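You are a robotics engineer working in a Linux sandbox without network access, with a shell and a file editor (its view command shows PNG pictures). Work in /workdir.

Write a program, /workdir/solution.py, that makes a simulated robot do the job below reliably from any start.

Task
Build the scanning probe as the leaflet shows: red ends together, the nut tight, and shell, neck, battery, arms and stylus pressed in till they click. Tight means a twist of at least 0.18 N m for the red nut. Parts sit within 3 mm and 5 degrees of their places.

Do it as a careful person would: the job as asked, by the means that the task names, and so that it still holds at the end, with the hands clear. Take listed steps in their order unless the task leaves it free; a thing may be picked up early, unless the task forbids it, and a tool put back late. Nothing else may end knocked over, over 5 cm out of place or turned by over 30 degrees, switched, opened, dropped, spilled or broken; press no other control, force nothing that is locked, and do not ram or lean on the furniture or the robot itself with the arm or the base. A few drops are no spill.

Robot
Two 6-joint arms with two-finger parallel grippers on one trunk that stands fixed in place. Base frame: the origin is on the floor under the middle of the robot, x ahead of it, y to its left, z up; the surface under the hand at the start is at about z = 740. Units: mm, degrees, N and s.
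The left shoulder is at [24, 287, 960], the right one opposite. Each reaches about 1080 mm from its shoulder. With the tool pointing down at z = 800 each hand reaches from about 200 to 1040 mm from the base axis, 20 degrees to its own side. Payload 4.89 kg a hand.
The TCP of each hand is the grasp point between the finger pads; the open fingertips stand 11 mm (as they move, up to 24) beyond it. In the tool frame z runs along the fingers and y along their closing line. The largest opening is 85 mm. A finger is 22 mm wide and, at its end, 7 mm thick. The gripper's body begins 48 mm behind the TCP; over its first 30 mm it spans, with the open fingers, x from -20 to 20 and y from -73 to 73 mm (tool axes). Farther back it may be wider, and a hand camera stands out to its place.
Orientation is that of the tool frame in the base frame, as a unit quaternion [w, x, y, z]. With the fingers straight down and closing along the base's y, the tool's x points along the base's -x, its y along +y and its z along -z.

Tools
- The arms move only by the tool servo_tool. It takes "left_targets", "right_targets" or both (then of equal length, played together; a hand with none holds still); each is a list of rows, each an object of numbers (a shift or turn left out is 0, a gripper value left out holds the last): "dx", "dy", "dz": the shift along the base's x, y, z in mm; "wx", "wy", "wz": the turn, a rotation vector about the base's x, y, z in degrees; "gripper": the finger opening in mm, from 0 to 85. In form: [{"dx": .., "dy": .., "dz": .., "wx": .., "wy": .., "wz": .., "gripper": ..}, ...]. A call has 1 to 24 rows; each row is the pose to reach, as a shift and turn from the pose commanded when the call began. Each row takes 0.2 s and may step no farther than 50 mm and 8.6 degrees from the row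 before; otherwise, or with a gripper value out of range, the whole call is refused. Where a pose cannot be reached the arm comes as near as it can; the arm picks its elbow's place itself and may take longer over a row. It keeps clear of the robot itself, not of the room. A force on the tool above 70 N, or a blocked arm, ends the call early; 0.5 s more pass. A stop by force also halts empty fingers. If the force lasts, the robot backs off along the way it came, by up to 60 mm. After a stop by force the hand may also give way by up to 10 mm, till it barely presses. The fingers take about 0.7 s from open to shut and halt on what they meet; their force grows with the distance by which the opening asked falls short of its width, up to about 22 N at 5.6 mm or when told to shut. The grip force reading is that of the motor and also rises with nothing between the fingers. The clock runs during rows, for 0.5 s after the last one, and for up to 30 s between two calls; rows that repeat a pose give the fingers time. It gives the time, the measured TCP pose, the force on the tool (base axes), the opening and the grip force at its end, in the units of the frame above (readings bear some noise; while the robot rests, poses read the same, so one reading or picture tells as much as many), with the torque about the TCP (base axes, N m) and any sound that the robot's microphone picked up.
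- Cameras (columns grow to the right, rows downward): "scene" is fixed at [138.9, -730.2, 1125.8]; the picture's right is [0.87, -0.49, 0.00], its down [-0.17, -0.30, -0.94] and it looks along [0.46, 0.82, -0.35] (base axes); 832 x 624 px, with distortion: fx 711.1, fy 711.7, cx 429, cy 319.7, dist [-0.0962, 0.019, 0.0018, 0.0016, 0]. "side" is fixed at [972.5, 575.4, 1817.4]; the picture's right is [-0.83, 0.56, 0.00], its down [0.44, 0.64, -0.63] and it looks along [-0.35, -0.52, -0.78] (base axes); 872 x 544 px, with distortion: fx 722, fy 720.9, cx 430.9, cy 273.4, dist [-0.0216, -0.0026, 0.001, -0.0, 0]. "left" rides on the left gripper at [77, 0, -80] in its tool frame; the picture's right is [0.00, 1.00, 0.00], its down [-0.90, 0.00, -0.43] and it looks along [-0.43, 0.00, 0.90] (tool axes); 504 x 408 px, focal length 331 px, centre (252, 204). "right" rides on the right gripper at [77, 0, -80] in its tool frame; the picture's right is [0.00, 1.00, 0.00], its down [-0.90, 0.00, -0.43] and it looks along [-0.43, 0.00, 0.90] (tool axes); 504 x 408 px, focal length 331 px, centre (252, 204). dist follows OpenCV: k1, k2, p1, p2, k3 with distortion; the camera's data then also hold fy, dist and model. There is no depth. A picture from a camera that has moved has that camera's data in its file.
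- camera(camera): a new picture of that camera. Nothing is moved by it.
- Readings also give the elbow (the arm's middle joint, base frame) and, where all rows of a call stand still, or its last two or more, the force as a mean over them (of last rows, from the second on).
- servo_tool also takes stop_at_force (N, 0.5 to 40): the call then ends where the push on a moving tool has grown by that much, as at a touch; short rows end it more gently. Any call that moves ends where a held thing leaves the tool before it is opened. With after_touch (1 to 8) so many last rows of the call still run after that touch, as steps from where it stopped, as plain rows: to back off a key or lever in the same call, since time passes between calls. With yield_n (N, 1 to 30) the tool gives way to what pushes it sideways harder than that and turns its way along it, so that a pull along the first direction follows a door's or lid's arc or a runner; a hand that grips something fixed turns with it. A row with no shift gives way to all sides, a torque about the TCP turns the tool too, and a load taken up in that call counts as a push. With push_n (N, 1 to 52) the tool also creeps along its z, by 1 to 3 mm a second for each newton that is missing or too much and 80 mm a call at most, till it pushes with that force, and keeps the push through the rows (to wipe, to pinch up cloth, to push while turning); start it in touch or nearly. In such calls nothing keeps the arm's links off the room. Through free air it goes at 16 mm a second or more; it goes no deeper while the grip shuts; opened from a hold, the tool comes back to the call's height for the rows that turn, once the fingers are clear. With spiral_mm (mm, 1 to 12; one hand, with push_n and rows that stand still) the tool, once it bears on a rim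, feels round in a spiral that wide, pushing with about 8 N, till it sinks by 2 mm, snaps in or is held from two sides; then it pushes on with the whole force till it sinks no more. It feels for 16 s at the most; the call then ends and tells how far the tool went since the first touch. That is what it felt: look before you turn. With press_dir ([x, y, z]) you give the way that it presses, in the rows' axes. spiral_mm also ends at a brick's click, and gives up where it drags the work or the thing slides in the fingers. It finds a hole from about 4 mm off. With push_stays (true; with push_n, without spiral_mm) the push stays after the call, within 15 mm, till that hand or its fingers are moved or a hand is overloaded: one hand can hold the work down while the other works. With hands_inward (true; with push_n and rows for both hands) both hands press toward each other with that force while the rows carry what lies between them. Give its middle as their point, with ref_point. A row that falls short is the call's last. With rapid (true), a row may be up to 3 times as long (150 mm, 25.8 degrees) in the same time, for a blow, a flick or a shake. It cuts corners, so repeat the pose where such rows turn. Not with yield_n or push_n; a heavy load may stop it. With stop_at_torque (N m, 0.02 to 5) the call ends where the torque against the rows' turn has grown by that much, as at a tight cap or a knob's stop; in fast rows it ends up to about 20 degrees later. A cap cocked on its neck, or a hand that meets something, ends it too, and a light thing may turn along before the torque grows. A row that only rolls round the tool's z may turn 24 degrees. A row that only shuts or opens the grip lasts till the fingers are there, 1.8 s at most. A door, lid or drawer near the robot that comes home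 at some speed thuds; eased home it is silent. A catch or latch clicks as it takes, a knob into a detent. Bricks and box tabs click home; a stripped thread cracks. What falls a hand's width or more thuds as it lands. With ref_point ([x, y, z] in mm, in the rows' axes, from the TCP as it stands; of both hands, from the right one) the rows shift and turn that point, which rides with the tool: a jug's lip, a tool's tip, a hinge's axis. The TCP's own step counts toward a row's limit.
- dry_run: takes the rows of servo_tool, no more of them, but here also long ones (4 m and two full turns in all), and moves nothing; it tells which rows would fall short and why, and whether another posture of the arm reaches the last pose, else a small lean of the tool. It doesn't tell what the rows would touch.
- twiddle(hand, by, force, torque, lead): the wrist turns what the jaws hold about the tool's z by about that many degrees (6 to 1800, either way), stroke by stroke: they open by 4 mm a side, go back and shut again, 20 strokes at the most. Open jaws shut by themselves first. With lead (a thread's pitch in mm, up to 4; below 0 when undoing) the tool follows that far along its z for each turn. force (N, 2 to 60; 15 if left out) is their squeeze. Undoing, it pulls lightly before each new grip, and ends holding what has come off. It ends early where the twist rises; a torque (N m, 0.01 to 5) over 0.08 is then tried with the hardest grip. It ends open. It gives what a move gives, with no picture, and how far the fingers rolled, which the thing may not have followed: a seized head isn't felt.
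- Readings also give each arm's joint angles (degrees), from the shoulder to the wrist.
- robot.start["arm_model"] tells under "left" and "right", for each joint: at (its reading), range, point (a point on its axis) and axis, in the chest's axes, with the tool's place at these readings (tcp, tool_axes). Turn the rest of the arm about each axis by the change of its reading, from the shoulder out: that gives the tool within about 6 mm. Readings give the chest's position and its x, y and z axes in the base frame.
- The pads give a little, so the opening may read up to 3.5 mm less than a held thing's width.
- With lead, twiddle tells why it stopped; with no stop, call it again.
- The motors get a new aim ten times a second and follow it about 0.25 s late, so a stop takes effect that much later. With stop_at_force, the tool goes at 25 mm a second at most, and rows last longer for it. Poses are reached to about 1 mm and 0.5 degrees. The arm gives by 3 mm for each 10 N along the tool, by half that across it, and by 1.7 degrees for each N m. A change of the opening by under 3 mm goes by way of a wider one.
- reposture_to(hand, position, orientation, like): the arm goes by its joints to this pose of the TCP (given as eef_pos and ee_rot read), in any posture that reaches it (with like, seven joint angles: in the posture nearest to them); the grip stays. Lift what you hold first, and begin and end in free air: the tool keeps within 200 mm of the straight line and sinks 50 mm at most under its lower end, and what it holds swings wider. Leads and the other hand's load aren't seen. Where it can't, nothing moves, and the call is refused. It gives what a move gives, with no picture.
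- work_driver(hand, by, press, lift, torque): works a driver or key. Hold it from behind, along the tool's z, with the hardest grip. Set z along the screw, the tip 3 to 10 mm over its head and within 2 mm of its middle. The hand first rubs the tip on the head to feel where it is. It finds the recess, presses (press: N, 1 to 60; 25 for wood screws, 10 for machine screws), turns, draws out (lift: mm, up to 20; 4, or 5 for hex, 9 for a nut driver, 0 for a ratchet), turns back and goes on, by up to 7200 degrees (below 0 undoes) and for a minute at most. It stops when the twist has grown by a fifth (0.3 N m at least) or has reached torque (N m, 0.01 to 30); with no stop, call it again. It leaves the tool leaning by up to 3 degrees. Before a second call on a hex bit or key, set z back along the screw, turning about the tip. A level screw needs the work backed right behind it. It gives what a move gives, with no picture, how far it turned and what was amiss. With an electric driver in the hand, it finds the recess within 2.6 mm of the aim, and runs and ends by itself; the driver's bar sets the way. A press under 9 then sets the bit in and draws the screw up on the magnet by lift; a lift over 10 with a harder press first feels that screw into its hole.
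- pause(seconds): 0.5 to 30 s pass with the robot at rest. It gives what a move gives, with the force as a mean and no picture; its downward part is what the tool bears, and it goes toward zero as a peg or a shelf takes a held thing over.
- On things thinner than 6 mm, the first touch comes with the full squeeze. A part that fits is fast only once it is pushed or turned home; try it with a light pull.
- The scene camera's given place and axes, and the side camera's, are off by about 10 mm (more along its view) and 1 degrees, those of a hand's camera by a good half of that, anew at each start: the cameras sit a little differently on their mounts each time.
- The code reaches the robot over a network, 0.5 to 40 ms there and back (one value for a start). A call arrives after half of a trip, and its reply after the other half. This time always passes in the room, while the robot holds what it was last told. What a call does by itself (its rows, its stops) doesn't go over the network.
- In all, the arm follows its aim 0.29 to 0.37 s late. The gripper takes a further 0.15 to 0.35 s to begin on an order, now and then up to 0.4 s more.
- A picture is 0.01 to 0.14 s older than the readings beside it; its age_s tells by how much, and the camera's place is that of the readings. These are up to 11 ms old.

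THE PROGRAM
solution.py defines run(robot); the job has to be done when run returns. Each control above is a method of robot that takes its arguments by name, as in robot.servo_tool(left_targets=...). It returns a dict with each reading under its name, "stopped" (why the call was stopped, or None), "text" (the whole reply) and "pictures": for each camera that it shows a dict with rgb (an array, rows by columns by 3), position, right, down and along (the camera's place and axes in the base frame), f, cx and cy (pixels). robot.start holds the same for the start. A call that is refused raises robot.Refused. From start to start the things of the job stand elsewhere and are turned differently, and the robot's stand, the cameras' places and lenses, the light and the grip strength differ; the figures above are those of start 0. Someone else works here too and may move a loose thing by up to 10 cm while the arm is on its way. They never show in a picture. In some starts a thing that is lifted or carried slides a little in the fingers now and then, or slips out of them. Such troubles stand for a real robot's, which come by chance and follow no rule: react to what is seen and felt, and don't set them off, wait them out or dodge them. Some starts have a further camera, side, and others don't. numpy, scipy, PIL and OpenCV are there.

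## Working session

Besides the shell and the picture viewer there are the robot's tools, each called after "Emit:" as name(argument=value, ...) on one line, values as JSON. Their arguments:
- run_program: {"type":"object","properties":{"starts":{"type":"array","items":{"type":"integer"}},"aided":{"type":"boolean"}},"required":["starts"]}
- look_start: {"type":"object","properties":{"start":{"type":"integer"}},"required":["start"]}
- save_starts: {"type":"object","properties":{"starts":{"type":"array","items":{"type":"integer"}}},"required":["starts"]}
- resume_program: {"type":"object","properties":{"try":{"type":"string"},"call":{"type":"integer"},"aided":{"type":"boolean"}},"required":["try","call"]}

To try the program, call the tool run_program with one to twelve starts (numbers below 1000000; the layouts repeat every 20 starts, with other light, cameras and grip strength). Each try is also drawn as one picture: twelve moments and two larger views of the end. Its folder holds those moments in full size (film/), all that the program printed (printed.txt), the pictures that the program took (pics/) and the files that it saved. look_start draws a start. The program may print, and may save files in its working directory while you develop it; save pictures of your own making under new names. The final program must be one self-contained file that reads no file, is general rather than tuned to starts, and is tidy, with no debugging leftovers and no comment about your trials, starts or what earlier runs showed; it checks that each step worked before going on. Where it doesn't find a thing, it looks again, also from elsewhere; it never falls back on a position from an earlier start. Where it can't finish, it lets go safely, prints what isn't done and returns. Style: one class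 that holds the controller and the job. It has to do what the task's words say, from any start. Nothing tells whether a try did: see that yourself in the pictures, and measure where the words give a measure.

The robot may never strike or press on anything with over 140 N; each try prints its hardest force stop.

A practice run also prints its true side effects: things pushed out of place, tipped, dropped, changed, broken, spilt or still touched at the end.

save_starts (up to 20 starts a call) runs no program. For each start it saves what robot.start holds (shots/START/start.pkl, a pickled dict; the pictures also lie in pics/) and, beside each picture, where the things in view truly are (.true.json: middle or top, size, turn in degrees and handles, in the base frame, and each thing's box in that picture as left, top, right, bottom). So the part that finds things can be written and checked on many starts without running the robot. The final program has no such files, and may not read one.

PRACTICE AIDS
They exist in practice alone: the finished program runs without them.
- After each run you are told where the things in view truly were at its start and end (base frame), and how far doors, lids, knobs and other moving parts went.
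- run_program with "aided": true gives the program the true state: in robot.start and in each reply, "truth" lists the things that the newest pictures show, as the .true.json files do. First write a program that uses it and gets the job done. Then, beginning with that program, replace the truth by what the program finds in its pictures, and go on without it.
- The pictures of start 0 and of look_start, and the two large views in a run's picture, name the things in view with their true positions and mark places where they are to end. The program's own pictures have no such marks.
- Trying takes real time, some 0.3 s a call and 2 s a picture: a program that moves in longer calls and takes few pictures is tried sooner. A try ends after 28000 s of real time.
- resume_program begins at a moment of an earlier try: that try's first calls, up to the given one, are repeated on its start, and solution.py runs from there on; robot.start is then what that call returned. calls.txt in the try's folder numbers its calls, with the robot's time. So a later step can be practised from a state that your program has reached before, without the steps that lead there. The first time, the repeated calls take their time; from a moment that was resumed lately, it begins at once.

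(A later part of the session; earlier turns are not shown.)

```bash
cd /workdir; ls dev dev/src; wc -l dev/src/*.py dev/probe.py; ls runs | tail -20
```

```text
dev:
__pycache__
brief.sh
dims.pkl
e1.py
e2.py
e3.py
e4.py
e5.py
e6.py
eng.py
ex2.py
exlib.py
exp1.py
exp2.py
fit2.py
fit3.py
fit4.py
fit5.py
fitdims.py
k0.pkl
logged.py
mk.sh
mont.py
mont2.py
probe.py
show.py
src
src_v1
src_v2
src_v3
sub.py
t_a.py
t_crop.py
t_dims.py
t_dims2.py
t_dry.py
t_dry2.py
t_find.py
t_find2.py
t_grip.py
t_grip2.py
t_inhand.py
t_moves.py
t_noise.py
t_nose.py
t_seat.py
t_site.py
t_stats.py
t_z.py
truth.py
vis.py
wrapper.py

dev/src:
a_head.py
b_see.py
c_class.py
d_move.py
e_job.py
f_run.py
   292 dev/src/a_head.py
   388 dev/src/b_see.py
    37 dev/src/c_class.py
   147 dev/src/d_move.py
   576 dev/src/e_job.py
     2 dev/src/f_run.py
  1449 dev/probe.py
  2891 total
013_start131
013_start132
013_start133
014_start134
014_start135
014_start136
014_start137
015_start138
015_start139
015_start140
015_start141
016_start0
017_start142
017_start143
017_start144
017_start145
017_start5006
017_start5007
017_start5008
017_start5009
```

```bash
cd /workdir/dev/src; cat a_head.py c_class.py
```

```text
"""Builds the scanning probe of the leaflet, working from the two hand cameras and from touch.

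Poses are 4 x 4 matrices in the base frame (mm, degrees). A part is modelled as a few convex
solids. It is found by matching the colours of that model and measured by matching its edges.
"""
import re
from itertools import product

import cv2
import numpy as np
from numpy.linalg import inv, norm
from scipy.spatial import cKDTree
from scipy.spatial.transform import Rotation

TABLE = 740.0
SIDE = {"left": 1, "right": -1}
UP = np.array([0.0, 0.0, 1.0])
LYING, ON_SIDE, UPSIDE_DOWN = (0, 90, 0), (90, 0, 0), (180, 0, 0)
STIFFNESS = 2.5  # N for each mm that the hand is held back from its aim
BARE, TAKEN, PLAIN, DARK, RED, BLUE, GREEN, YELLOW, ANY = range(1, 10)
SURE, LIKELY = 0.42, 0.25  # a search ends at the first score and fails under the second
STATIONS = (480, 330), (700, 330), (700, 110), (480, 110)  # whence each hand looks over its side of the table
FURTHER_STATIONS = (380, 20), (380, 460), (600, 220), (780, 220)
SHOULDERS = {hand: np.array([60, 420 * side, 960]) for hand, side in SIDE.items()}
WRIST = (0, 0, -242)  # in the tool frame
CHART_CORNER, CHART_CELL, CHART_SHAPE = np.array([150.0, -700.0]), 2.5, (560, 400)

# How far a fit may shift and turn a pose, along and about x, y and z.
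ON_TABLE = (5, 5, 0.05, 0.02, 0.02, 5)
UNTURNED = (5, 5, 0.05, 0.02, 0.02, 0.02)
UNTOUCHED = (1, 1, 0.05, 0.02, 0.02, 0.15)
PERCHED = (5, 5, 3, 6, 6, 5)
IN_FINGERS = (0.8, 0.5, 0.6, 0.2, 1.0, 0.5)
IN_SOCKET = (0.6, 0.6, 0.6, 1, 1, 1.5)
ON_PEG = (0.6, 0.6, 0.2, 0.02, 0.02, 1.5)


class Record:
    """A bundle of named values."""

    def __init__(self, **values):
        vars(self).update(values)


def pose(at=(0, 0, 0), spin=(0, 0, 0)):
    matrix = np.eye(4)
    matrix[:3, :3] = Rotation.from_rotvec(np.array(spin, float), degrees=True).as_matrix()
    matrix[:3, 3] = at
    return matrix


def turned(yaw, at=(0, 0, 0)):
    return pose(at, (0, 0, yaw))


def pointing(at, yaw, lean=0):
    """A tool pose with the fingers down; a lean below 0 tips the hand toward its camera's side."""
    return turned(yaw, at) @ pose(spin=(0, 180 + lean, 0))


def posed(stance):
    """The tool pose for a place, a lean about two level axes and a yaw."""
    return turned(stance[5], stance[:3]) @ pose(spin=(*stance[3:5], 0)) @ pose(spin=(0, 180, 0))


def shifted(matrix, by):
    return pose(by) @ matrix


def at_level(matrix, level):
    return shifted(matrix, UP * (level - matrix[2, 3]))


def moved(matrix, points):
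    return np.asarray(points) @ matrix[:3, :3].T + matrix[:3, 3]


def about(point, spin):
    """The motion that turns things round this point."""
    return pose(point, spin) @ pose(-np.asarray(point))


def spin_of(matrix):
    return Rotation.from_matrix(matrix[:3, :3]).as_rotvec(degrees=True)


def yaw_of(matrix):
    return np.degrees(np.arctan2(matrix[1, 0], matrix[0, 0]))


def apart(first, second):
    """The distance and the angle between two poses."""
    return norm(first[:3, 3] - second[:3, 3]), norm(spin_of(inv(first) @ second))


def wrapped(angle):
    return (angle + 180) % 360 - 180


def unit(vectors):
    return vectors / np.maximum(norm(vectors, axis=-1, keepdims=True), 1e-12)


def ramp(values, zero, one):
    return np.clip((values - zero) / (one - zero), 0, 1)


def grid(xs, ys):
    return np.stack(np.meshgrid(xs, ys, indexing="ij"), -1).reshape(-1, 2)


def square(span, step):
    """Offsets on a square grid."""
    steps = np.arange(-span, span + 0.1, step)
    return grid(steps, steps)


def score(match):
    return match.score


def thinned(items, most):
    return items[np.linspace(0, len(items) - 1, min(len(items), most)).astype(int)]


def passing(solid, start, ways):
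    """Which of the rays from start come near the solid."""
    return (ways @ (solid.middle - start)) ** 2 > norm(solid.middle - start) ** 2 - solid.radius ** 2


def finger_reach(width):
    """How far the fingertips stand beyond the TCP at this opening."""
    return 24 - 57 * (1 - np.sqrt(1 - (width / 114 - 0.1) ** 2))


def rectangle(length, width, corner=0.0):
    x, y, cut = length / 2, width / 2, max(corner, 0.01)
    half = np.array([(x, y - cut), (x - cut, y), (cut - x, y), (-x, y - cut)])
    return np.r_[half, -half]


def circle(radius):
    angles = np.radians(np.arange(0, 360, 15))
    return np.c_[np.cos(angles), np.sin(angles)] * radius * 1.005


def loft(sections, at=(0, 0, 0), spin=(0, 0, 0), top=PLAIN, side=ANY, creases=()):
    """A convex solid through (outline, height) sections; the edges of crease sections always show."""
    frame = pose(at, spin)
    rings = moved(frame, [np.c_[outline, np.full(len(outline), z)] for outline, z in sections])
    following = np.roll(rings, -1, 1)
    walls = unit(np.cross(following[1:] - rings[:-1], rings[1:] - following[:-1]))
    lid = np.broadcast_to(frame[:3, 2], rings[:1].shape)
    faces = np.r_[-lid, walls, lid]
    edges = np.stack([np.r_[rings, rings[:-1]], np.r_[following, rings[1:]],
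                      np.r_[faces[:-1], walls], np.r_[faces[1:], np.roll(walls, 1, 1)]], 2)
    creased = np.zeros(edges.shape[:2], bool)
    creased[list(creases)] = True
    corners = rings.reshape(-1, 3)
    normals = np.r_[walls.reshape(-1, 3), -lid[0, :1], lid[0, :1]]
    return Record(corners=corners, edges=edges.reshape(-1, 4, 3), creased=creased.ravel(), normals=normals,
                  levels=(corners @ normals.T).max(0), middle=corners.mean(0),
                  radius=norm(corners - corners.mean(0), axis=1).max(), top=top, side=side)


def bevelled(outline, low, high, bevel, foot, **looks):
    sections = [(outline(0), low + foot), (outline(0), high - bevel)]
    return loft([(outline(foot), low)] * (foot > 0) + sections + [(outline(bevel), high)] * (bevel > 0), **looks)


def box(length, width, low, high, bevel=0.0, foot=0.0, corner=0.0, **looks):
    return bevelled(lambda inset: rectangle(length - 2 * inset, width - 2 * inset, corner - inset),
                    low, high, bevel, foot, **looks)


def rod(radius, low, high, bevel=0.0, foot=0.0, **looks):
    return bevelled(lambda inset: circle(radius - inset), low, high, bevel, foot, **looks)


def decal(outline, height, **looks):
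    return loft([(outline, height), (outline, height + 0.02)], **looks)


def fingers(opening):
    """The fingers and their links at this opening, in the tool frame."""
    half, tip = opening / 2, finger_reach(opening)
    return [box(thick, out - half, -80, tip - back, at=(0, side * (out + half) / 2, 0)) for side in (1, -1)
            for thick, out, back in ((24, half + 9, 0), (29, half + 17, 18), (32, half + 40, 36), (40, 85, 52))]


def underside(opening):
    """Points all over what a hand, with its camera, turns toward the table."""
    solids = fingers(opening) + [box(90, 90, -100, -78), box(80, 56, -100, -58, at=(65, 0, 0))]
    points = []
    for solid in solids:
        low, high = solid.corners.min(0), solid.corners.max(0)
        spots = grid(*(np.linspace(low[axis], high[axis], int(high[axis] - low[axis]) // 7 + 2) for axis in (0, 1)))
        points.append(np.c_[spots, np.full(len(spots), high[2])])
    return np.concatenate(points)


def from_above(tips, width, yaws=(0,)):
    """Grasps with the fingertips this high over the part's underside."""
    return [Record(pose=pointing((0, 0, tips + finger_reach(width)), yaw), width=width) for yaw in yaws]


def from_behind(x, depth, width, lean):
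    """A leaning grasp on a lying rod, with the fingers' lower corner at x and this far under the axis."""
    return [Record(pose=pointing((x, 0, -depth), 0, lean) @ pose((-11, 0, -finger_reach(width))), width=width)]


def kind(solids, grasps, seats, depth, sides=1, clear=None, clicks=False, cue=None, rests=((0, 0, 0),),
         stand=(), way_in=-UP, peek=0, falls=()):
    """A kind of part: it looks alike from so many sides, meets its socket's rim depth short of its seat,
    is free of everything at clear, waits at rests (on a stand, if any) and can topple by the turns in falls."""
    return Record(solids=solids, grasps=grasps, seats=seats, depth=depth, sides=sides, clear=clear or depth,
                  clicks=clicks, cue=cue, rests=[pose(rest) for rest in rests], stand=list(stand),
                  way_in=np.array(way_in, float), peek=peek, falls=list(falls))


# Offsets at which a socket is tried, the nearest first.
FEELERS = [(radius * np.cos(angle), radius * np.sin(angle)) for radius, count in ((0, 1), (1, 6), (2, 9))
           for angle in np.linspace(0, 2 * np.pi, count, endpoint=False)]
PITCH, THREAD = 1.25, 6.5  # the nut's pitch, and how far over its seat it meets the thread
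NECK_X, HUB_Z = -32.3, 123.6
HALF_HUB, ARM_Z = 22.9, HUB_Z + 11
SHELL_FROM_ABOVE, SHELL_FROM_THE_FRONT = pointing((50, 0, 64), 180), pointing((62, 0, 54), 180, -40)
KINDS = {
    "camera": kind(
        [box(30, 30, 0, 28.8, 1.4, 1.4, 1.4), rod(9, 28.8, 30.4, top=BLUE, side=BLUE),
         decal(circle(10), -0.02, top=ANY)],
        from_above(12, 30), [pose((42.1, 0, 21.2))], 7, sides=4, cue=BLUE, falls=[ON_SIDE, UPSIDE_DOWN]),
    "board": kind(
        [box(4.1, 33.8, 0, 32, 0.6, 0.6, 0.6, top=GREEN, side=GREEN), box(4.5, 14, 13.8, 26, top=PLAIN),
         box(4.3, 30.5, 1, 7, top=YELLOW)],
        from_above(13, 4, [90]), [pose((0, 0, 21.2))], 9, sides=2, cue=GREEN, rests=[(0, 0, 4)],
        stand=[box(39.7, 47.9, -4, 0.9), box(11.2, 41.4, 0.9, 9.7, side=PLAIN)], falls=[LYING]),
    "shell": kind(
        [box(139.6, 55.4, 0, 43.9, 2.1),
         box(34.5, 34.5, 43.9, 51.5, at=(-32.5, 0, 0), creases=[1]),
         decal(rectangle(29.6, 29.6), 51.3, at=(-32.5, 0, 0)),
         box(55, 40.7, 43.9, 49.8, at=(35, 0, 0), top=ANY, creases=[1]),
         decal(rectangle(51, 35.7), 49.6, at=(35, 0, 0)),
         box(17.4, 24.1, 12.2, 36.3, 0.9, 0.9, 0.9, at=(76.5, 0, 0), top=RED, side=RED),
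         decal(circle(4.4), 85.2, at=(0, 0, 24.3), spin=LYING, top=ANY)],
        from_above(15, 56, [0, 180]), [pose((0, 0, 16))], 5.3, clear=38, clicks=True, peek=70,
        falls=[ON_SIDE, (-90, 0, 0), (0, -90, 0), UPSIDE_DOWN]),
    "stylus": kind(
        [rod(3, -9.6, 0, 0.8, spin=LYING),
         loft([(circle(2), -43.4), (circle(8.1), -37.5), (circle(8.4), -10.4), (circle(7.8), -9.6)], spin=LYING),
         rod(1.7, -76, -43.4, spin=LYING, top=ANY),
         loft([(circle(2.9 * np.cos(angle)), 2.9 * np.sin(angle) - 75.8) for angle in np.linspace(-1.2, 1.2, 5)],
              spin=LYING, top=RED, side=RED)],
        from_behind(-27.9, 3.5, 16, -39.5), [turned(180, (75.6, 0, 40.3))], 9.6, clicks=True, rests=[(30, 0, 24.2)],
        stand=[box(31, 39, -24.2, -20, at=(-24, 0, 0))], way_in=(1, 0, 0)),
    "arm": kind(
        [rod(3.9, -11.4, 0, 0.6, spin=LYING),
         loft([(circle(7.2), -22.9), (circle(9.1), -12.2), (circle(8.6), -11.4)], spin=LYING, top=DARK, side=DARK),
         rod(6.4, -71.7, -23.3, spin=LYING, top=DARK, side=DARK),
         rod(8.7, -91, -71.7, 1.2, 0.3, spin=LYING, top=TAKEN)]
        + [rod(4.9, 8, 9, at=(-82, 0, 0), spin=(roll, 0, 0), top=ANY) for roll in (0, 90, 180, 270)],
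        from_behind(-52.7, 13, 14, -30),
        [turned(yaw, (NECK_X, 0, ARM_Z)) @ pose((11.4 - HALF_HUB, 0, 0)) for yaw in (270, 0, 90, 180)],
        11.4, clicks=True, rests=[(46, 50.3 * place, 23.4) for place in (1.5, 0.5, -0.5, -1.5)],
        stand=[box(49, 50, -23.4, -19, at=(-46, 0, 0))], way_in=(1, 0, 0)),
    "nut": kind(
        [rod(13.5, 5.5, 16.8, 1, 1, top=RED, side=RED), decal(circle(4.2), 16.8, top=DARK),
         rod(8.4, 0, 5.5, 0, 0.9, top=ANY)],
        from_above(4, 27), [pose((NECK_X, 0, HUB_Z + 22))], 14.4, sides=12, cue=RED,
        falls=[ON_SIDE, (48, 0, 0), UPSIDE_DOWN]),
    "laser": kind(
        [rod(10.8, 0, 27.8, 0, 1.7, top=YELLOW, side=ANY), rod(10.7, 27.8, 30.3, top=RED, side=RED)],
        from_above(12, 22), [pose((-43, 0, 21.2))], 7, sides=12, cue=RED, falls=[ON_SIDE, UPSIDE_DOWN]),
    "base": kind(
        [box(140.2, 56.2, 0, 16.4, 0.8, 4.2, 3.4, top=ANY), box(131.1, 47.1, 16.4, 21.4, 1.5),
         rod(14.6, 21.4, 28.1, 0.6, at=(-43, 0, 0)), decal(circle(11.5), 27.9, at=(-43, 0, 0)),
         box(10.8, 41, 21.4, 30.3, creases=[1]), decal(rectangle(6.6, 36.3), 30.3),
         box(37, 37, 21.4, 28, at=(42.1, 0, 0)), decal(rectangle(32.6, 32.6), 27.8, at=(42.1, 0, 0))],
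        from_above(3, 56, [0, 180]), [pose()], 0),
    "hub": kind(
        [box(45.6, 45.6, 0, 22.2, creases=[1]), decal(rectangle(11.7, 11.7), 22.2, top=DARK)]
        + [decal(circle(4.3), HALF_HUB, at=(0, 0, 10.9), spin=spin_of(turned(yaw) @ pose(spin=LYING)))
           for yaw in (0, 90, 180, 270)],
        from_above(5, 46), [pose((NECK_X, 0, HUB_Z))], 20, sides=4, clear=38, falls=[ON_SIDE]),
    "battery": kind(
        [box(48.1, 34.2, 0, 26.8, 2.6, 1.3, 3.2), box(48.7, 34.9, 18, 21.6, corner=3.1, top=ANY, creases=[1])],
        from_above(10, 34), [pose((35, 0, 59.5))], 6, sides=2, clicks=True, falls=[ON_SIDE, LYING, UPSIDE_DOWN]),
    "neck": kind(
        [box(28.1, 28.1, 0, 10.8, 1.9, 1.9, 1.9, top=DARK, side=DARK), rod(14.3, 10.8, 64.7, 2.5, top=TAKEN, side=DARK),
         box(10.9, 10.9, 64.7, 84, 1, 0, 1, top=TAKEN), rod(3.8, 84, 100.5, 0.7)],
        from_above(66.5, 11), [pose((NECK_X, 0, 59.5))], 7.5, sides=4, clicks=True, cue=DARK, falls=[ON_SIDE]),
}
class ProbeBuilder:
    """The controller and the job."""

    def __init__(self, robot):
        self.robot, self.state = robot, robot.start
        self.mount = {hand: inv(self.tool(hand)) @ self.camera_pose(robot.start["pictures"][hand]) for hand in SIDE}
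        self.mount_error = {hand: pose() for hand in SIDE}
        self.tint, self.sounds = {}, []
        self.loose, self.built, self.stands = [], [], []
        self.held, self.steadying = dict.fromkeys(SIDE), set()
        self.aim = {hand: self.tool(hand) for hand in SIDE}
        self.fixtures, self.open_table = np.zeros(CHART_SHAPE, np.float32), np.ones(CHART_SHAPE)

    # ---- Readings ----

    def order(self, control, **arguments):
        """Calls one of the robot's controls; tells why it stopped early, if it did."""
        self.state = self.listen(getattr(self.robot, control)(**arguments))
        return self.state["stopped"]

    def listen(self, reply):
        self.sounds += re.findall(r"\w+", " ".join(re.findall(r"heard: (.*)", reply["text"])))
        return reply

    def tool(self, hand):
        w, x, y, z = self.state[hand + "_ee_rot"]
        return pose(self.state[hand + "_eef_pos"], Rotation.from_quat((x, y, z, w)).as_rotvec(degrees=True))

    def opening(self, hand):
        return self.state[hand + "_width"]

    def catches(self):
        """How many catches have been heard to take, less those heard to let go."""
        return self.sounds.count("snap") - self.sounds.count("pop")

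    def force(self, hand):
        return np.array(self.state.get(hand + "_mean force") or self.state[hand + "_ft_force"], float)
```

```bash
cd /workdir/dev/src; cat b_see.py
```

```text
    # ---- Pictures ----

    def look(self, hand):
        return self.view_of(hand, self.listen(self.robot.camera(camera=hand))["pictures"][hand])

    @staticmethod
    def camera_pose(picture):
        matrix = pose(picture["position"])
        left, _, right = np.linalg.svd(np.c_[picture["right"], picture["down"], picture["along"]])
        matrix[:3, :3] = left @ right
        return matrix

    def view_of(self, hand, picture):
        camera = self.camera_pose(picture)
        tool = camera @ inv(self.mount[hand])
        return Record(hand=hand, camera=camera, tool=tool, focal=picture["f"], colours=None,
                      centre=np.array([picture["cx"], picture["cy"]]) - 0.5,
                      sharp=cv2.GaussianBlur(picture["rgb"].astype(np.float32), (0, 0), 0.6),
                      fingers=Record(pose=tool, solids=fingers(self.opening(hand))))

    def eye(self, view):
        return view.camera @ self.mount_error[view.hand]

    def project(self, view, points):
        seen = moved(inv(self.eye(view)), points)
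        return seen[..., :2] / np.maximum(seen[..., 2:], 5) * view.focal + view.centre

    @staticmethod
    def tones(view):
        """Brightness, blueness and greenness of each pixel, as logarithms."""
        mix = np.float32([[1 / 3, 1 / 3, 1 / 3], [-1, 0, 1], [-0.5, 1, -0.5]])
        return np.log(view.sharp + 6) @ mix.T

    def learn_tint(self, hand, views):
        """Notes the table's colour as this hand's camera shows it."""
        tones = np.concatenate([self.tones(view)[::4, ::4, 1:].reshape(-1, 2) for view in views])
        self.tint[hand] = np.median(tones[np.abs(tones[:, 0] - np.percentile(tones[:, 0], 70)) < 0.08], 0)

    def colours(self, view):
        """How well each pixel shows each colour, judged against the table; the frame and fingers are unknown."""
        if view.colours is None:
            tones, tint = self.tones(view), self.tint[view.hand]
            blue, green = tones[..., 1] - tint[0], tones[..., 2] - tint[1]
            light = tones[..., 0] - np.percentile(tones[..., 0][np.abs(blue) <= max(0.06, np.abs(blue).min())], 60)
            maps = np.ones((ANY + 1,) + light.shape, np.float32)
            maps[BARE] = ramp(np.abs(blue), 0.2, 0.1) * ramp(np.abs(green), 0.12, 0.06) * ramp(light, -1.2, -0.8)
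            maps[TAKEN] = 1 - maps[BARE]
            maps[PLAIN] = ramp(blue, -0.1, -0.2) * ramp(blue, -0.9, -0.7) * ramp(np.abs(green), 0.2, 0.1)
            maps[DARK] = ramp(light, -0.3, -0.7)
            maps[RED] = cv2.dilate(ramp(blue, -0.6, -0.9) * ramp(green, -0.05, -0.15), None)
            maps[BLUE] = ramp(blue, 0.05, 0.2)
            maps[GREEN] = cv2.dilate(ramp(green, 0.08, 0.2) * ramp(blue, -0.9, -0.7), None)
            maps[YELLOW] = ramp(green, 0.05, 0.15) * ramp(blue, -0.6, -0.8)
            unknown = np.ones(light.shape, np.uint8)
            unknown[1:-1, 1:-1] = 0
            for solid in view.fingers.solids:
                self.paint(unknown, self.project(view, moved(view.tool, solid.corners)), 1)
            maps[:, unknown > 0] = 0.25
            view.colours = maps
        return view.colours

    def discount(self, view, bodies):
        """Lets known bodies pass for bare table in the picture."""
        for body in bodies:
            for solid in body.solids + body.stand:
                corners = moved(body.pose, solid.corners)
                if moved(inv(view.camera), corners)[:, 2].min() > 20:
                    self.paint(self.colours(view)[BARE], self.project(view, corners), 1)

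    @staticmethod
    def paint(image, points, value):
        cv2.fillConvexPoly(image, cv2.convexHull(np.int32(np.round(points * 4))), value, shift=2)

    @staticmethod
    def sample(image, pixels, *layer):
        columns = np.clip(np.rint(pixels[..., 0]).astype(int), 0, image.shape[-1] - 1)
        rows = np.clip(np.rint(pixels[..., 1]).astype(int), 0, image.shape[-2] - 1)
        return image[(*layer, rows, columns)]

    # ---- Finding things by their colours ----

    def surface(self, view, bodies, pixels):
        """The colour that the bodies should show at each pixel; faces that don't look up may mirror the table."""
        eye = self.eye(view)
        rays = np.c_[(pixels - view.centre) / view.focal, np.ones(len(pixels))] @ eye[:3, :3].T
        colours, depths = np.full(len(pixels), ANY), np.full(len(pixels), np.inf)
        for body in bodies:
            start, ways = moved(inv(body.pose), eye[:3, 3]), unit(rays) @ body.pose[:3, :3]
            for solid in body.solids + body.stand:
                near = np.flatnonzero(passing(solid, start, ways))
                slopes = ways[near] @ solid.normals.T + 1e-9
                crossings = (solid.levels - solid.normals @ start) / slopes
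                entries = np.where(slopes < 0, crossings, 0)
                hit = entries.max(1) < np.minimum(np.where(slopes > 0, crossings, np.inf).min(1), depths[near])
                upward = solid.normals[entries[hit].argmax(1)] @ body.pose[2, :3] > 0.75
                colours[near[hit]], depths[near[hit]] = np.where(upward, solid.top, solid.side), entries[hit].max(1)
        return colours

    def probes(self, view, bodies):
        """Pixels at which the bodies should show each colour, with a band of bare table round them."""
        solids = [moved(body.pose, solid.corners) for body in bodies for solid in body.solids + body.stand]
        cell = 1.5 * view.focal / norm(solids[0].mean(0) - view.camera[:3, 3])
        cells = self.project(view, np.concatenate(solids)) / cell
        origin = cells.min(0) - 6
        shape = np.zeros(np.clip(np.ptp(cells, axis=0)[::-1].astype(int) + 13, 1, 400), np.uint8)
        for outline in np.split(cells - origin, np.cumsum([len(corners) for corners in solids])[:-1]):
            self.paint(shape, outline, 1)
        gap = cv2.distanceTransform(1 - shape, cv2.DIST_L2, 3)
        band, inside = ((np.argwhere(mask)[:, ::-1] + origin) * cell for mask in ((gap > 1.2) & (gap < 4), gap == 0))
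        inside = thinned(inside, 400)
        colours = self.surface(view, bodies, inside)
        groups = {BARE: band, **{colour: inside[colours == colour] for colour in range(TAKEN, ANY)}}
        return {colour: thinned(group, 50) for colour, group in groups.items() if len(group)}

    def likeness(self, view, bodies, shifts=np.zeros((1, 2))):
        """How well the picture shows the bodies' colours, shifted by each of these steps in pixels."""
        logs, weights = np.zeros(len(shifts)), 0
        for colour, pixels in self.probes(view, bodies).items():
            hits = self.sample(self.colours(view), shifts[:, None] + pixels, colour).sum(1)
            weight = min(len(pixels) / 20, 1)
            logs, weights = logs + weight * np.log((hits + 1) / (len(pixels) + 1)), weights + weight
        return np.exp(2 * logs / max(weights, 2)) * (weights > 0)

    def sweep(self, views, bodies, spots, yaws):
        """The best of these places and turns for bodies that are given round the origin."""
        points = np.c_[spots, np.full(len(spots), TABLE + self.outline(bodies)[:, 2].max() - 8)]
        middle, scores = points.mean(0), np.ones((len(yaws), len(spots)))
        for view in views:
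            shifts = self.project(view, points) - self.project(view, middle)
            scores *= [self.likeness(view, self.placed(bodies, turned(yaw, (*middle[:2], TABLE))), shifts) for yaw in yaws]
        turn, spot = np.unravel_index(scores.argmax(), scores.shape)
        return Record(score=scores.max() ** (1 / len(views)), spot=spots[spot], yaw=yaws[turn], views=views, bodies=bodies)

    def refine(self, rough, turn, others):
        """Narrows down a sweep's match, turned by so much more; rates it by its colours and its edges."""
        turns = rough.yaw + turn + (np.arange(-9, 10, 3) if self.sides(rough.bodies[0]) < 12 else np.zeros(1))
        fine = self.sweep(rough.views, rough.bodies, rough.spot + square(6, 1.5), turns)
        found = self.placed(rough.bodies, turned(fine.yaw, (*fine.spot, TABLE)))
        share = self.fit(rough.views, found, self.slack(found[0]), others=others, reaches=(4, 2))
        return Record(score=fine.score * share, bodies=found, views=rough.views)

    def promise(self, view, bodies):
        """Rates each pixel as the bodies' middle: in a patch of about their size, with their colours nearby."""
        maps, outline = self.colours(view), np.float32(self.outline(bodies)[:, :2])
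        scale = view.focal / (view.camera[2, 3] - TABLE)
        size = scale * np.sqrt(cv2.contourArea(cv2.convexHull(outline)))
        upright, cue = self.upright(bodies[0]), bodies[0].kind.cue
        thing = maps[cue if cue and upright else TAKEN]
        inner, outer = (cv2.blur(cv2.blur(thing, span), span)
                        for span in ((int(0.7 * size) | 1,) * 2, (int(1.8 * size) | 1,) * 2))
        rating = (inner - outer) * (maps[ANY] > 0.5)
        window = (int(2.4 * scale * norm(outline, axis=1).max()),) * 2
        for colour in {solid.side for solid in bodies[0].solids if upright} & {RED, BLUE, GREEN}:
            rating *= cv2.blur(np.float32(maps[colour] > 0.5), window) > 1e-6
        return rating

    def search(self, views, bodies, taken):
        """The likeliest pose, clear of the taken bodies, for bodies that are given round the origin."""
        outline, sides = self.outline(bodies), self.sides(bodies[0])
        radius, level = norm(outline[:, :2], axis=1).max(), TABLE + 0.7 * outline[:, 2].max()
        yaws = np.arange(0, 360 / sides, 30 if sides == 12 else np.clip(600 / radius, 15, 22.5))
        pitch = np.clip(radius / 12, 3, 6)
        spots = grid(np.arange(200, 1080, pitch), np.arange(-650, 650, pitch))
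        spots = spots[~self.covered(taken, spots, 8) & (self.charted(self.open_table, spots) > 0)]
        patches = []
        for view in views:
            pixels = self.project(view, np.c_[spots, np.full(len(spots), level)])
            rating = self.sample(self.promise(view, bodies), pixels)
            while rating.max() > 0.03:
                distance = norm(spots - spots[rating.argmax()], axis=1)
                patches.append((rating.max(), view, spots[distance < 12 + 0.4 * radius]))
                rating[distance < 12 + 0.8 * radius] = 0
        patches.sort(key=lambda patch: -patch[0])
        best, rough = Record(score=0.0, bodies=[]), []
        while patches and best.score < SURE:
            rough += [self.sweep([view], bodies, seeds, yaws) for _, view, seeds in patches[:24]]
            rough.sort(key=score, reverse=True)
            flips = (0, 180) if sides == 1 else (0,)
            best = max([best] + [self.refine(match, flip, taken) for match in rough[:4] for flip in flips], key=score)
            patches, rough = patches[24:], rough[4:]
        return best

    def make_out(self, views, body, spot, others):
        """How the body lies near this spot, on the table or on one of the others, as pictures from all sides show."""
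        for view in views:
            self.discount(view, others)
        perches = np.arange(0, min(self.charted(self.relief(others, 30), spot), 90) + 1, 7)
        rough = []
        for lie in self.lies(body):
            yaws = np.arange(0, 360 / self.sides(lie), 15 if self.sides(lie) < 12 else 30)
            matches = [self.sweep(views, self.placed([lie], pose(UP * perch)), spot + square(45, 3), yaws)
                       for perch in perches]
            rough += sorted(matches, key=score)[-2:] + matches[:1] * (len(matches) > 2)
        matches = [self.refine(match, turn, others) for match in rough if match.score > 0.5 * max(map(score, rough))
                   for turn in range(0, 360 // self.sides(match.bodies[0]), 90)]
        for match in sorted(matches, key=score)[-3:]:
            askew = self.placed(match.bodies, pose())
            share = self.fit(views, askew, PERCHED, others=others, reaches=(8, 5, 3, 2))
            likeness = np.prod([self.likeness(view, askew) for view in views]) ** (1 / len(views))
            matches.append(Record(score=0.8 * share * likeness, bodies=askew))
        return max(matches, key=score)

    def refind(self, view, bodies, others, span):
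        """Moves the bodies, as one, to where the picture shows them within span; returns how well it does."""
        sides, here = self.sides(bodies[0]), pose((*self.middle(bodies), TABLE))
        near = self.sweep([view], self.placed(bodies, inv(here)), here[:2, 3] + square(span, max(1.5, span / 16)),
                          range(-8, 9, 4) if sides < 12 else [0])
        turns = range(0, 90, 10) if (bodies[0].name, sides) == ("neck", 4) else {0, near.yaw}
        motions = [turned(turn, (*near.spot, TABLE)) @ inv(here) for turn in turns]
        return self.fit_best([view], bodies, motions, self.slack(bodies[0]), others, here, 1) * np.sqrt(near.score)

    @staticmethod
    def body(name, at, on_stand=False):
        return Record(name=name, kind=KINDS[name], solids=KINDS[name].solids, pose=at,
                      stand=KINDS[name].stand if on_stand else [], astray=False, haunts=[], way=None, home=None)

    @staticmethod
    def upright(body):
        return body.pose[2, 2] > 0.9

    @staticmethod
    def sides(body):
        """From how many sides the body looks alike as it lies."""
        return body.kind.sides if abs(body.pose[2, 2]) > 0.9 else 1

    def slack(self, body):
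        return ON_TABLE if self.sides(body) < 12 else UNTURNED

    def lies(self, body):
        """The body round the origin, in each way that it can come to rest."""
        return [self.body(body.name, self.resting(body, pose(spin=spin))) for spin in [(0, 0, 0)] + body.kind.falls]

    @staticmethod
    def resting(body, turn):
        """The pose in which the body, turned like this, rests with its middle over the origin."""
        corners = moved(turn, np.concatenate([solid.corners for solid in body.solids]))
        return shifted(turn, -(corners.min(0) + np.ptp(corners, axis=0) * (0.5, 0.5, 0)))

    @staticmethod
    def placed(bodies, motion):
        return [Record(**{**vars(body), "pose": motion @ body.pose}) for body in bodies]

    @staticmethod
    def outline(bodies):
        """Points along all edges of the bodies and their stands."""
        points = [np.zeros((0, 3))]
        for body in bodies:
            ends = np.concatenate([solid.edges[:, :2] for solid in body.solids + body.stand])
            long = ends[norm(ends[:, 1] - ends[:, 0], axis=1) > 10]
            between = np.linspace(long[:, 0], long[:, 1], 12).reshape(-1, 3)
            points.append(moved(body.pose, np.r_[ends[::3, 0], between]))
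        return np.concatenate(points)

    def middle(self, bodies):
        points = self.outline(bodies)[:, :2]
        return (points.min(0) + points.max(0)) / 2

    def covered(self, bodies, spots, margin):
        """Which of the spots on the table lie under one of the bodies."""
        under = np.zeros(len(spots), bool)
        for body in bodies:
            hull = cv2.convexHull(np.float32(self.outline([body])[:, :2]))
            low, high = hull.min((0, 1)) - margin, hull.max((0, 1)) + margin
            for index in np.flatnonzero(((spots > low) & (spots < high)).all(1)):
                under[index] |= cv2.pointPolygonTest(hull, tuple(map(float, spots[index])), True) > -margin
        return under

    # ---- Measuring things by their edges ----

    def hidden(self, body, points, eye, inset):
        """Which of the points the body hides from the eye, with its solids shrunk by inset."""
        points, eye = moved(inv(body.pose), points), moved(inv(body.pose), eye)
        rays, hides = unit(points - eye), np.zeros(len(points), bool)
        for solid in body.solids + getattr(body, "stand", []):
            near = ~hides & passing(solid, eye, rays)
            here = points[near] @ solid.normals.T - solid.levels + inset
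            there = solid.normals @ eye - solid.levels + inset
            cross = here / np.where(np.abs(here - there) < 1e-9, 1e-9, here - there)
            enter = np.where(here > 0, np.where(there > 0, 2, cross), 0).max(1)
            hides[near] = enter < np.where((there > 0) & (here <= 0), cross, 1).min(1)
        return hides

    def trace(self, view, body, others):
        """Points, three pixels apart, on the body's edges that the picture should show."""
        eye = self.eye(view)[:3, 3]
        edges = np.concatenate([solid.edges for solid in body.solids])
        facing = np.einsum("efk,ek->ef", edges[:, 2:], moved(inv(body.pose), eye) - edges[:, 0]) > 0
        creased = np.concatenate([solid.creased for solid in body.solids])
        ends = edges[(facing[:, 0] != facing[:, 1]) | (creased & facing[:, 0]), :2]
        runs = np.diff(self.project(view, moved(body.pose, ends)), axis=1)[:, 0]
        lengths = np.minimum(norm(runs, axis=1), 600)
        stations = np.arange(1.5, lengths.sum(), 3)
        edge = np.searchsorted(np.cumsum(lengths), stations)
        back = ((np.cumsum(lengths)[edge] - stations) / lengths[edge])[:, None]
        points = ends[edge, 0] * back + ends[edge, 1] * (1 - back)
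        world = moved(body.pose, points)
        pixels = self.project(view, world)
        seen = ((pixels > 4) & (pixels < 2 * view.centre - 4)).all(1)
        for other in [view.fingers] + others + [body]:
            seen[seen] = ~self.hidden(other, world[seen], eye, 0.25 if other is body else -0.7)
        return Record(view=view, body=body, points=points[seen], pixels=pixels[seen], along=unit(runs[edge[seen]]))

    @staticmethod
    def snap(trace, reach):
        """Finds, across each traced point, the nearest strong edge within reach pixels."""
        trace.across = trace.along[:, ::-1] * (-1, 1)
        offsets = np.arange(-reach - 1, reach + 1.01, 0.25)
        line = trace.pixels[:, None] + offsets[:, None] * trace.across[:, None]
        profile = np.mean([cv2.remap(trace.view.sharp, np.float32(line + aside * trace.along[:, None]), None,
                                     cv2.INTER_CUBIC, borderMode=cv2.BORDER_REPLICATE) for aside in (-1, 0, 1)], 0)
        slope, offsets = norm(profile[:, 4:] - profile[:, :-4], axis=2), offsets[3:-3]
        before, here, after = slope[:, :-2], slope[:, 1:-1], slope[:, 2:]
        merit = ((here >= before) & (here > after)) * here * np.exp(-(1.06 * offsets / reach) ** 2)
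        peak = np.arange(len(merit)), merit.argmax(1)
        bend = np.minimum(before[peak] - 2 * here[peak] + after[peak], -1e-6)
        trace.offset = offsets[peak[1]] + 0.25 * np.clip(0.5 * (before[peak] - after[peak]) / bend, -1, 1)
        contrast = here[peak] / np.sqrt(np.maximum(profile.mean((1, 2)), 25) / 100)
        trace.weight = ramp(contrast, 4, 16) * (merit[peak] > 0)
        trace.found = trace.pixels + trace.offset[:, None] * trace.across
        return trace

    def measure(self, views, bodies, others, reach):
        traces = [self.trace(view, body, [other for other in bodies + others if other is not body])
                  for view in views for body in bodies]
        return [self.snap(trace, reach) for trace in traces if len(trace.points)]

    def residuals(self, trace, frame):
        """How far the found edges lie off the model, and how that grows as the body or the camera moves."""
        eye, world = self.eye(trace.view), moved(trace.body.pose, trace.points)
        seen = moved(inv(eye), world)
        slant = (seen[:, :2] / seen[:, 2:] * trace.across).sum(1)
        by_seen = np.c_[trace.across, -slant] * trace.view.focal / seen[:, 2:]
        by_frame = by_seen @ eye[:3, :3].T @ frame[:3, :3]
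        by_body = np.c_[by_frame, np.radians(np.cross(moved(inv(frame), world), by_frame))]
        by_camera = np.c_[-by_seen, np.radians(np.cross(by_seen, seen))]
        return ((self.project(trace.view, world) - trace.found) * trace.across).sum(1), by_body, by_camera

    @staticmethod
    def trust(trace, errors, scale):
        weights = trace.weight / (1 + (errors / scale) ** 2) ** 2
        return weights / (1 + weights.sum() / 150)

    def fit(self, views, bodies, slack=ON_TABLE, frame=None, others=(), reaches=(6, 3, 2)):
        """Moves the bodies, as one, onto their edges; returns the share of those that the pictures bear out."""
        frame = pose(bodies[0].pose[:3, 3]) if frame is None else frame
        starts, change, prior = [body.pose for body in bodies], np.zeros(6), np.array(slack, float) ** -2
        for reach in reaches:
            traces = self.measure(views, bodies, list(others), reach)
            for scale in (reach / 2, reach / 3, reach / 4):
                curvature, slope = np.diag(prior), prior * change
                for trace in traces:
                    errors, growth, _ = self.residuals(trace, frame)
                    weighted = growth.T * self.trust(trace, errors, scale)
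                    curvature, slope = curvature + weighted @ growth, slope + weighted @ errors
                change = change - np.linalg.solve(curvature, slope)
                for body, start in zip(bodies, starts):
                    body.pose = frame @ pose(change[:3], change[3:]) @ inv(frame) @ start
        hits = sum(((trace.weight > 0.3) & (np.abs(self.residuals(trace, frame)[0]) < 0.8)).sum() for trace in traces)
        return hits / (sum(len(trace.points) for trace in traces) + 10)

    def fit_best(self, views, bodies, motions, slack, others=(), frame=None, favour=1.15):
        """Fits the bodies from where they are, which is favoured, and after each motion; keeps the best fit."""
        tries = [self.placed(bodies, motion) for motion in [pose()] + motions]
        shares = [self.fit(views, found, slack, frame, others) for found in tries]
        best = np.argmax([favour * shares[0]] + shares[1:])
        if shares[best] > LIKELY:
            for body, found in zip(bodies, tries[best]):
                body.pose = found.pose
        return shares[best]

    def adjust_mount(self, hand, traces):
        """Finds the camera's true place on the hand, and those of the traced bodies, from all traces together."""
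        bodies = list({id(trace.body): trace.body for trace in traces}.values())
        columns = {id(body): 6 + 6 * index + np.arange(6) for index, body in enumerate(bodies)}
        prior = np.r_[(5, 5, 8, 1, 1, 1), np.tile(ON_TABLE, len(bodies))] ** -2.0
        for scale in (30, 10, 3, 1, 0.6, 0.6):
            curvature, slope = np.diag(prior), np.zeros(len(prior))
            for trace in traces:
                errors, by_body, by_camera = self.residuals(trace, pose(trace.body.pose[:3, 3]))
                growth, index = np.c_[by_camera, by_body], np.r_[:6, columns[id(trace.body)]]
                weighted = growth.T * self.trust(trace, errors, scale)
                curvature[np.ix_(index, index)] += weighted @ growth
                slope[index] += weighted @ errors
            change = -np.linalg.solve(curvature, slope)
            self.mount_error[hand] = self.mount_error[hand] @ pose(change[:3], change[3:6])
            for body in bodies:
                shift, spin = change[columns[id(body)]].reshape(2, 3)
                body.pose = pose(body.pose[:3, 3] + shift * (1, 1, 0), spin * UP) @ pose(-body.pose[:3, 3]) @ body.pose
```

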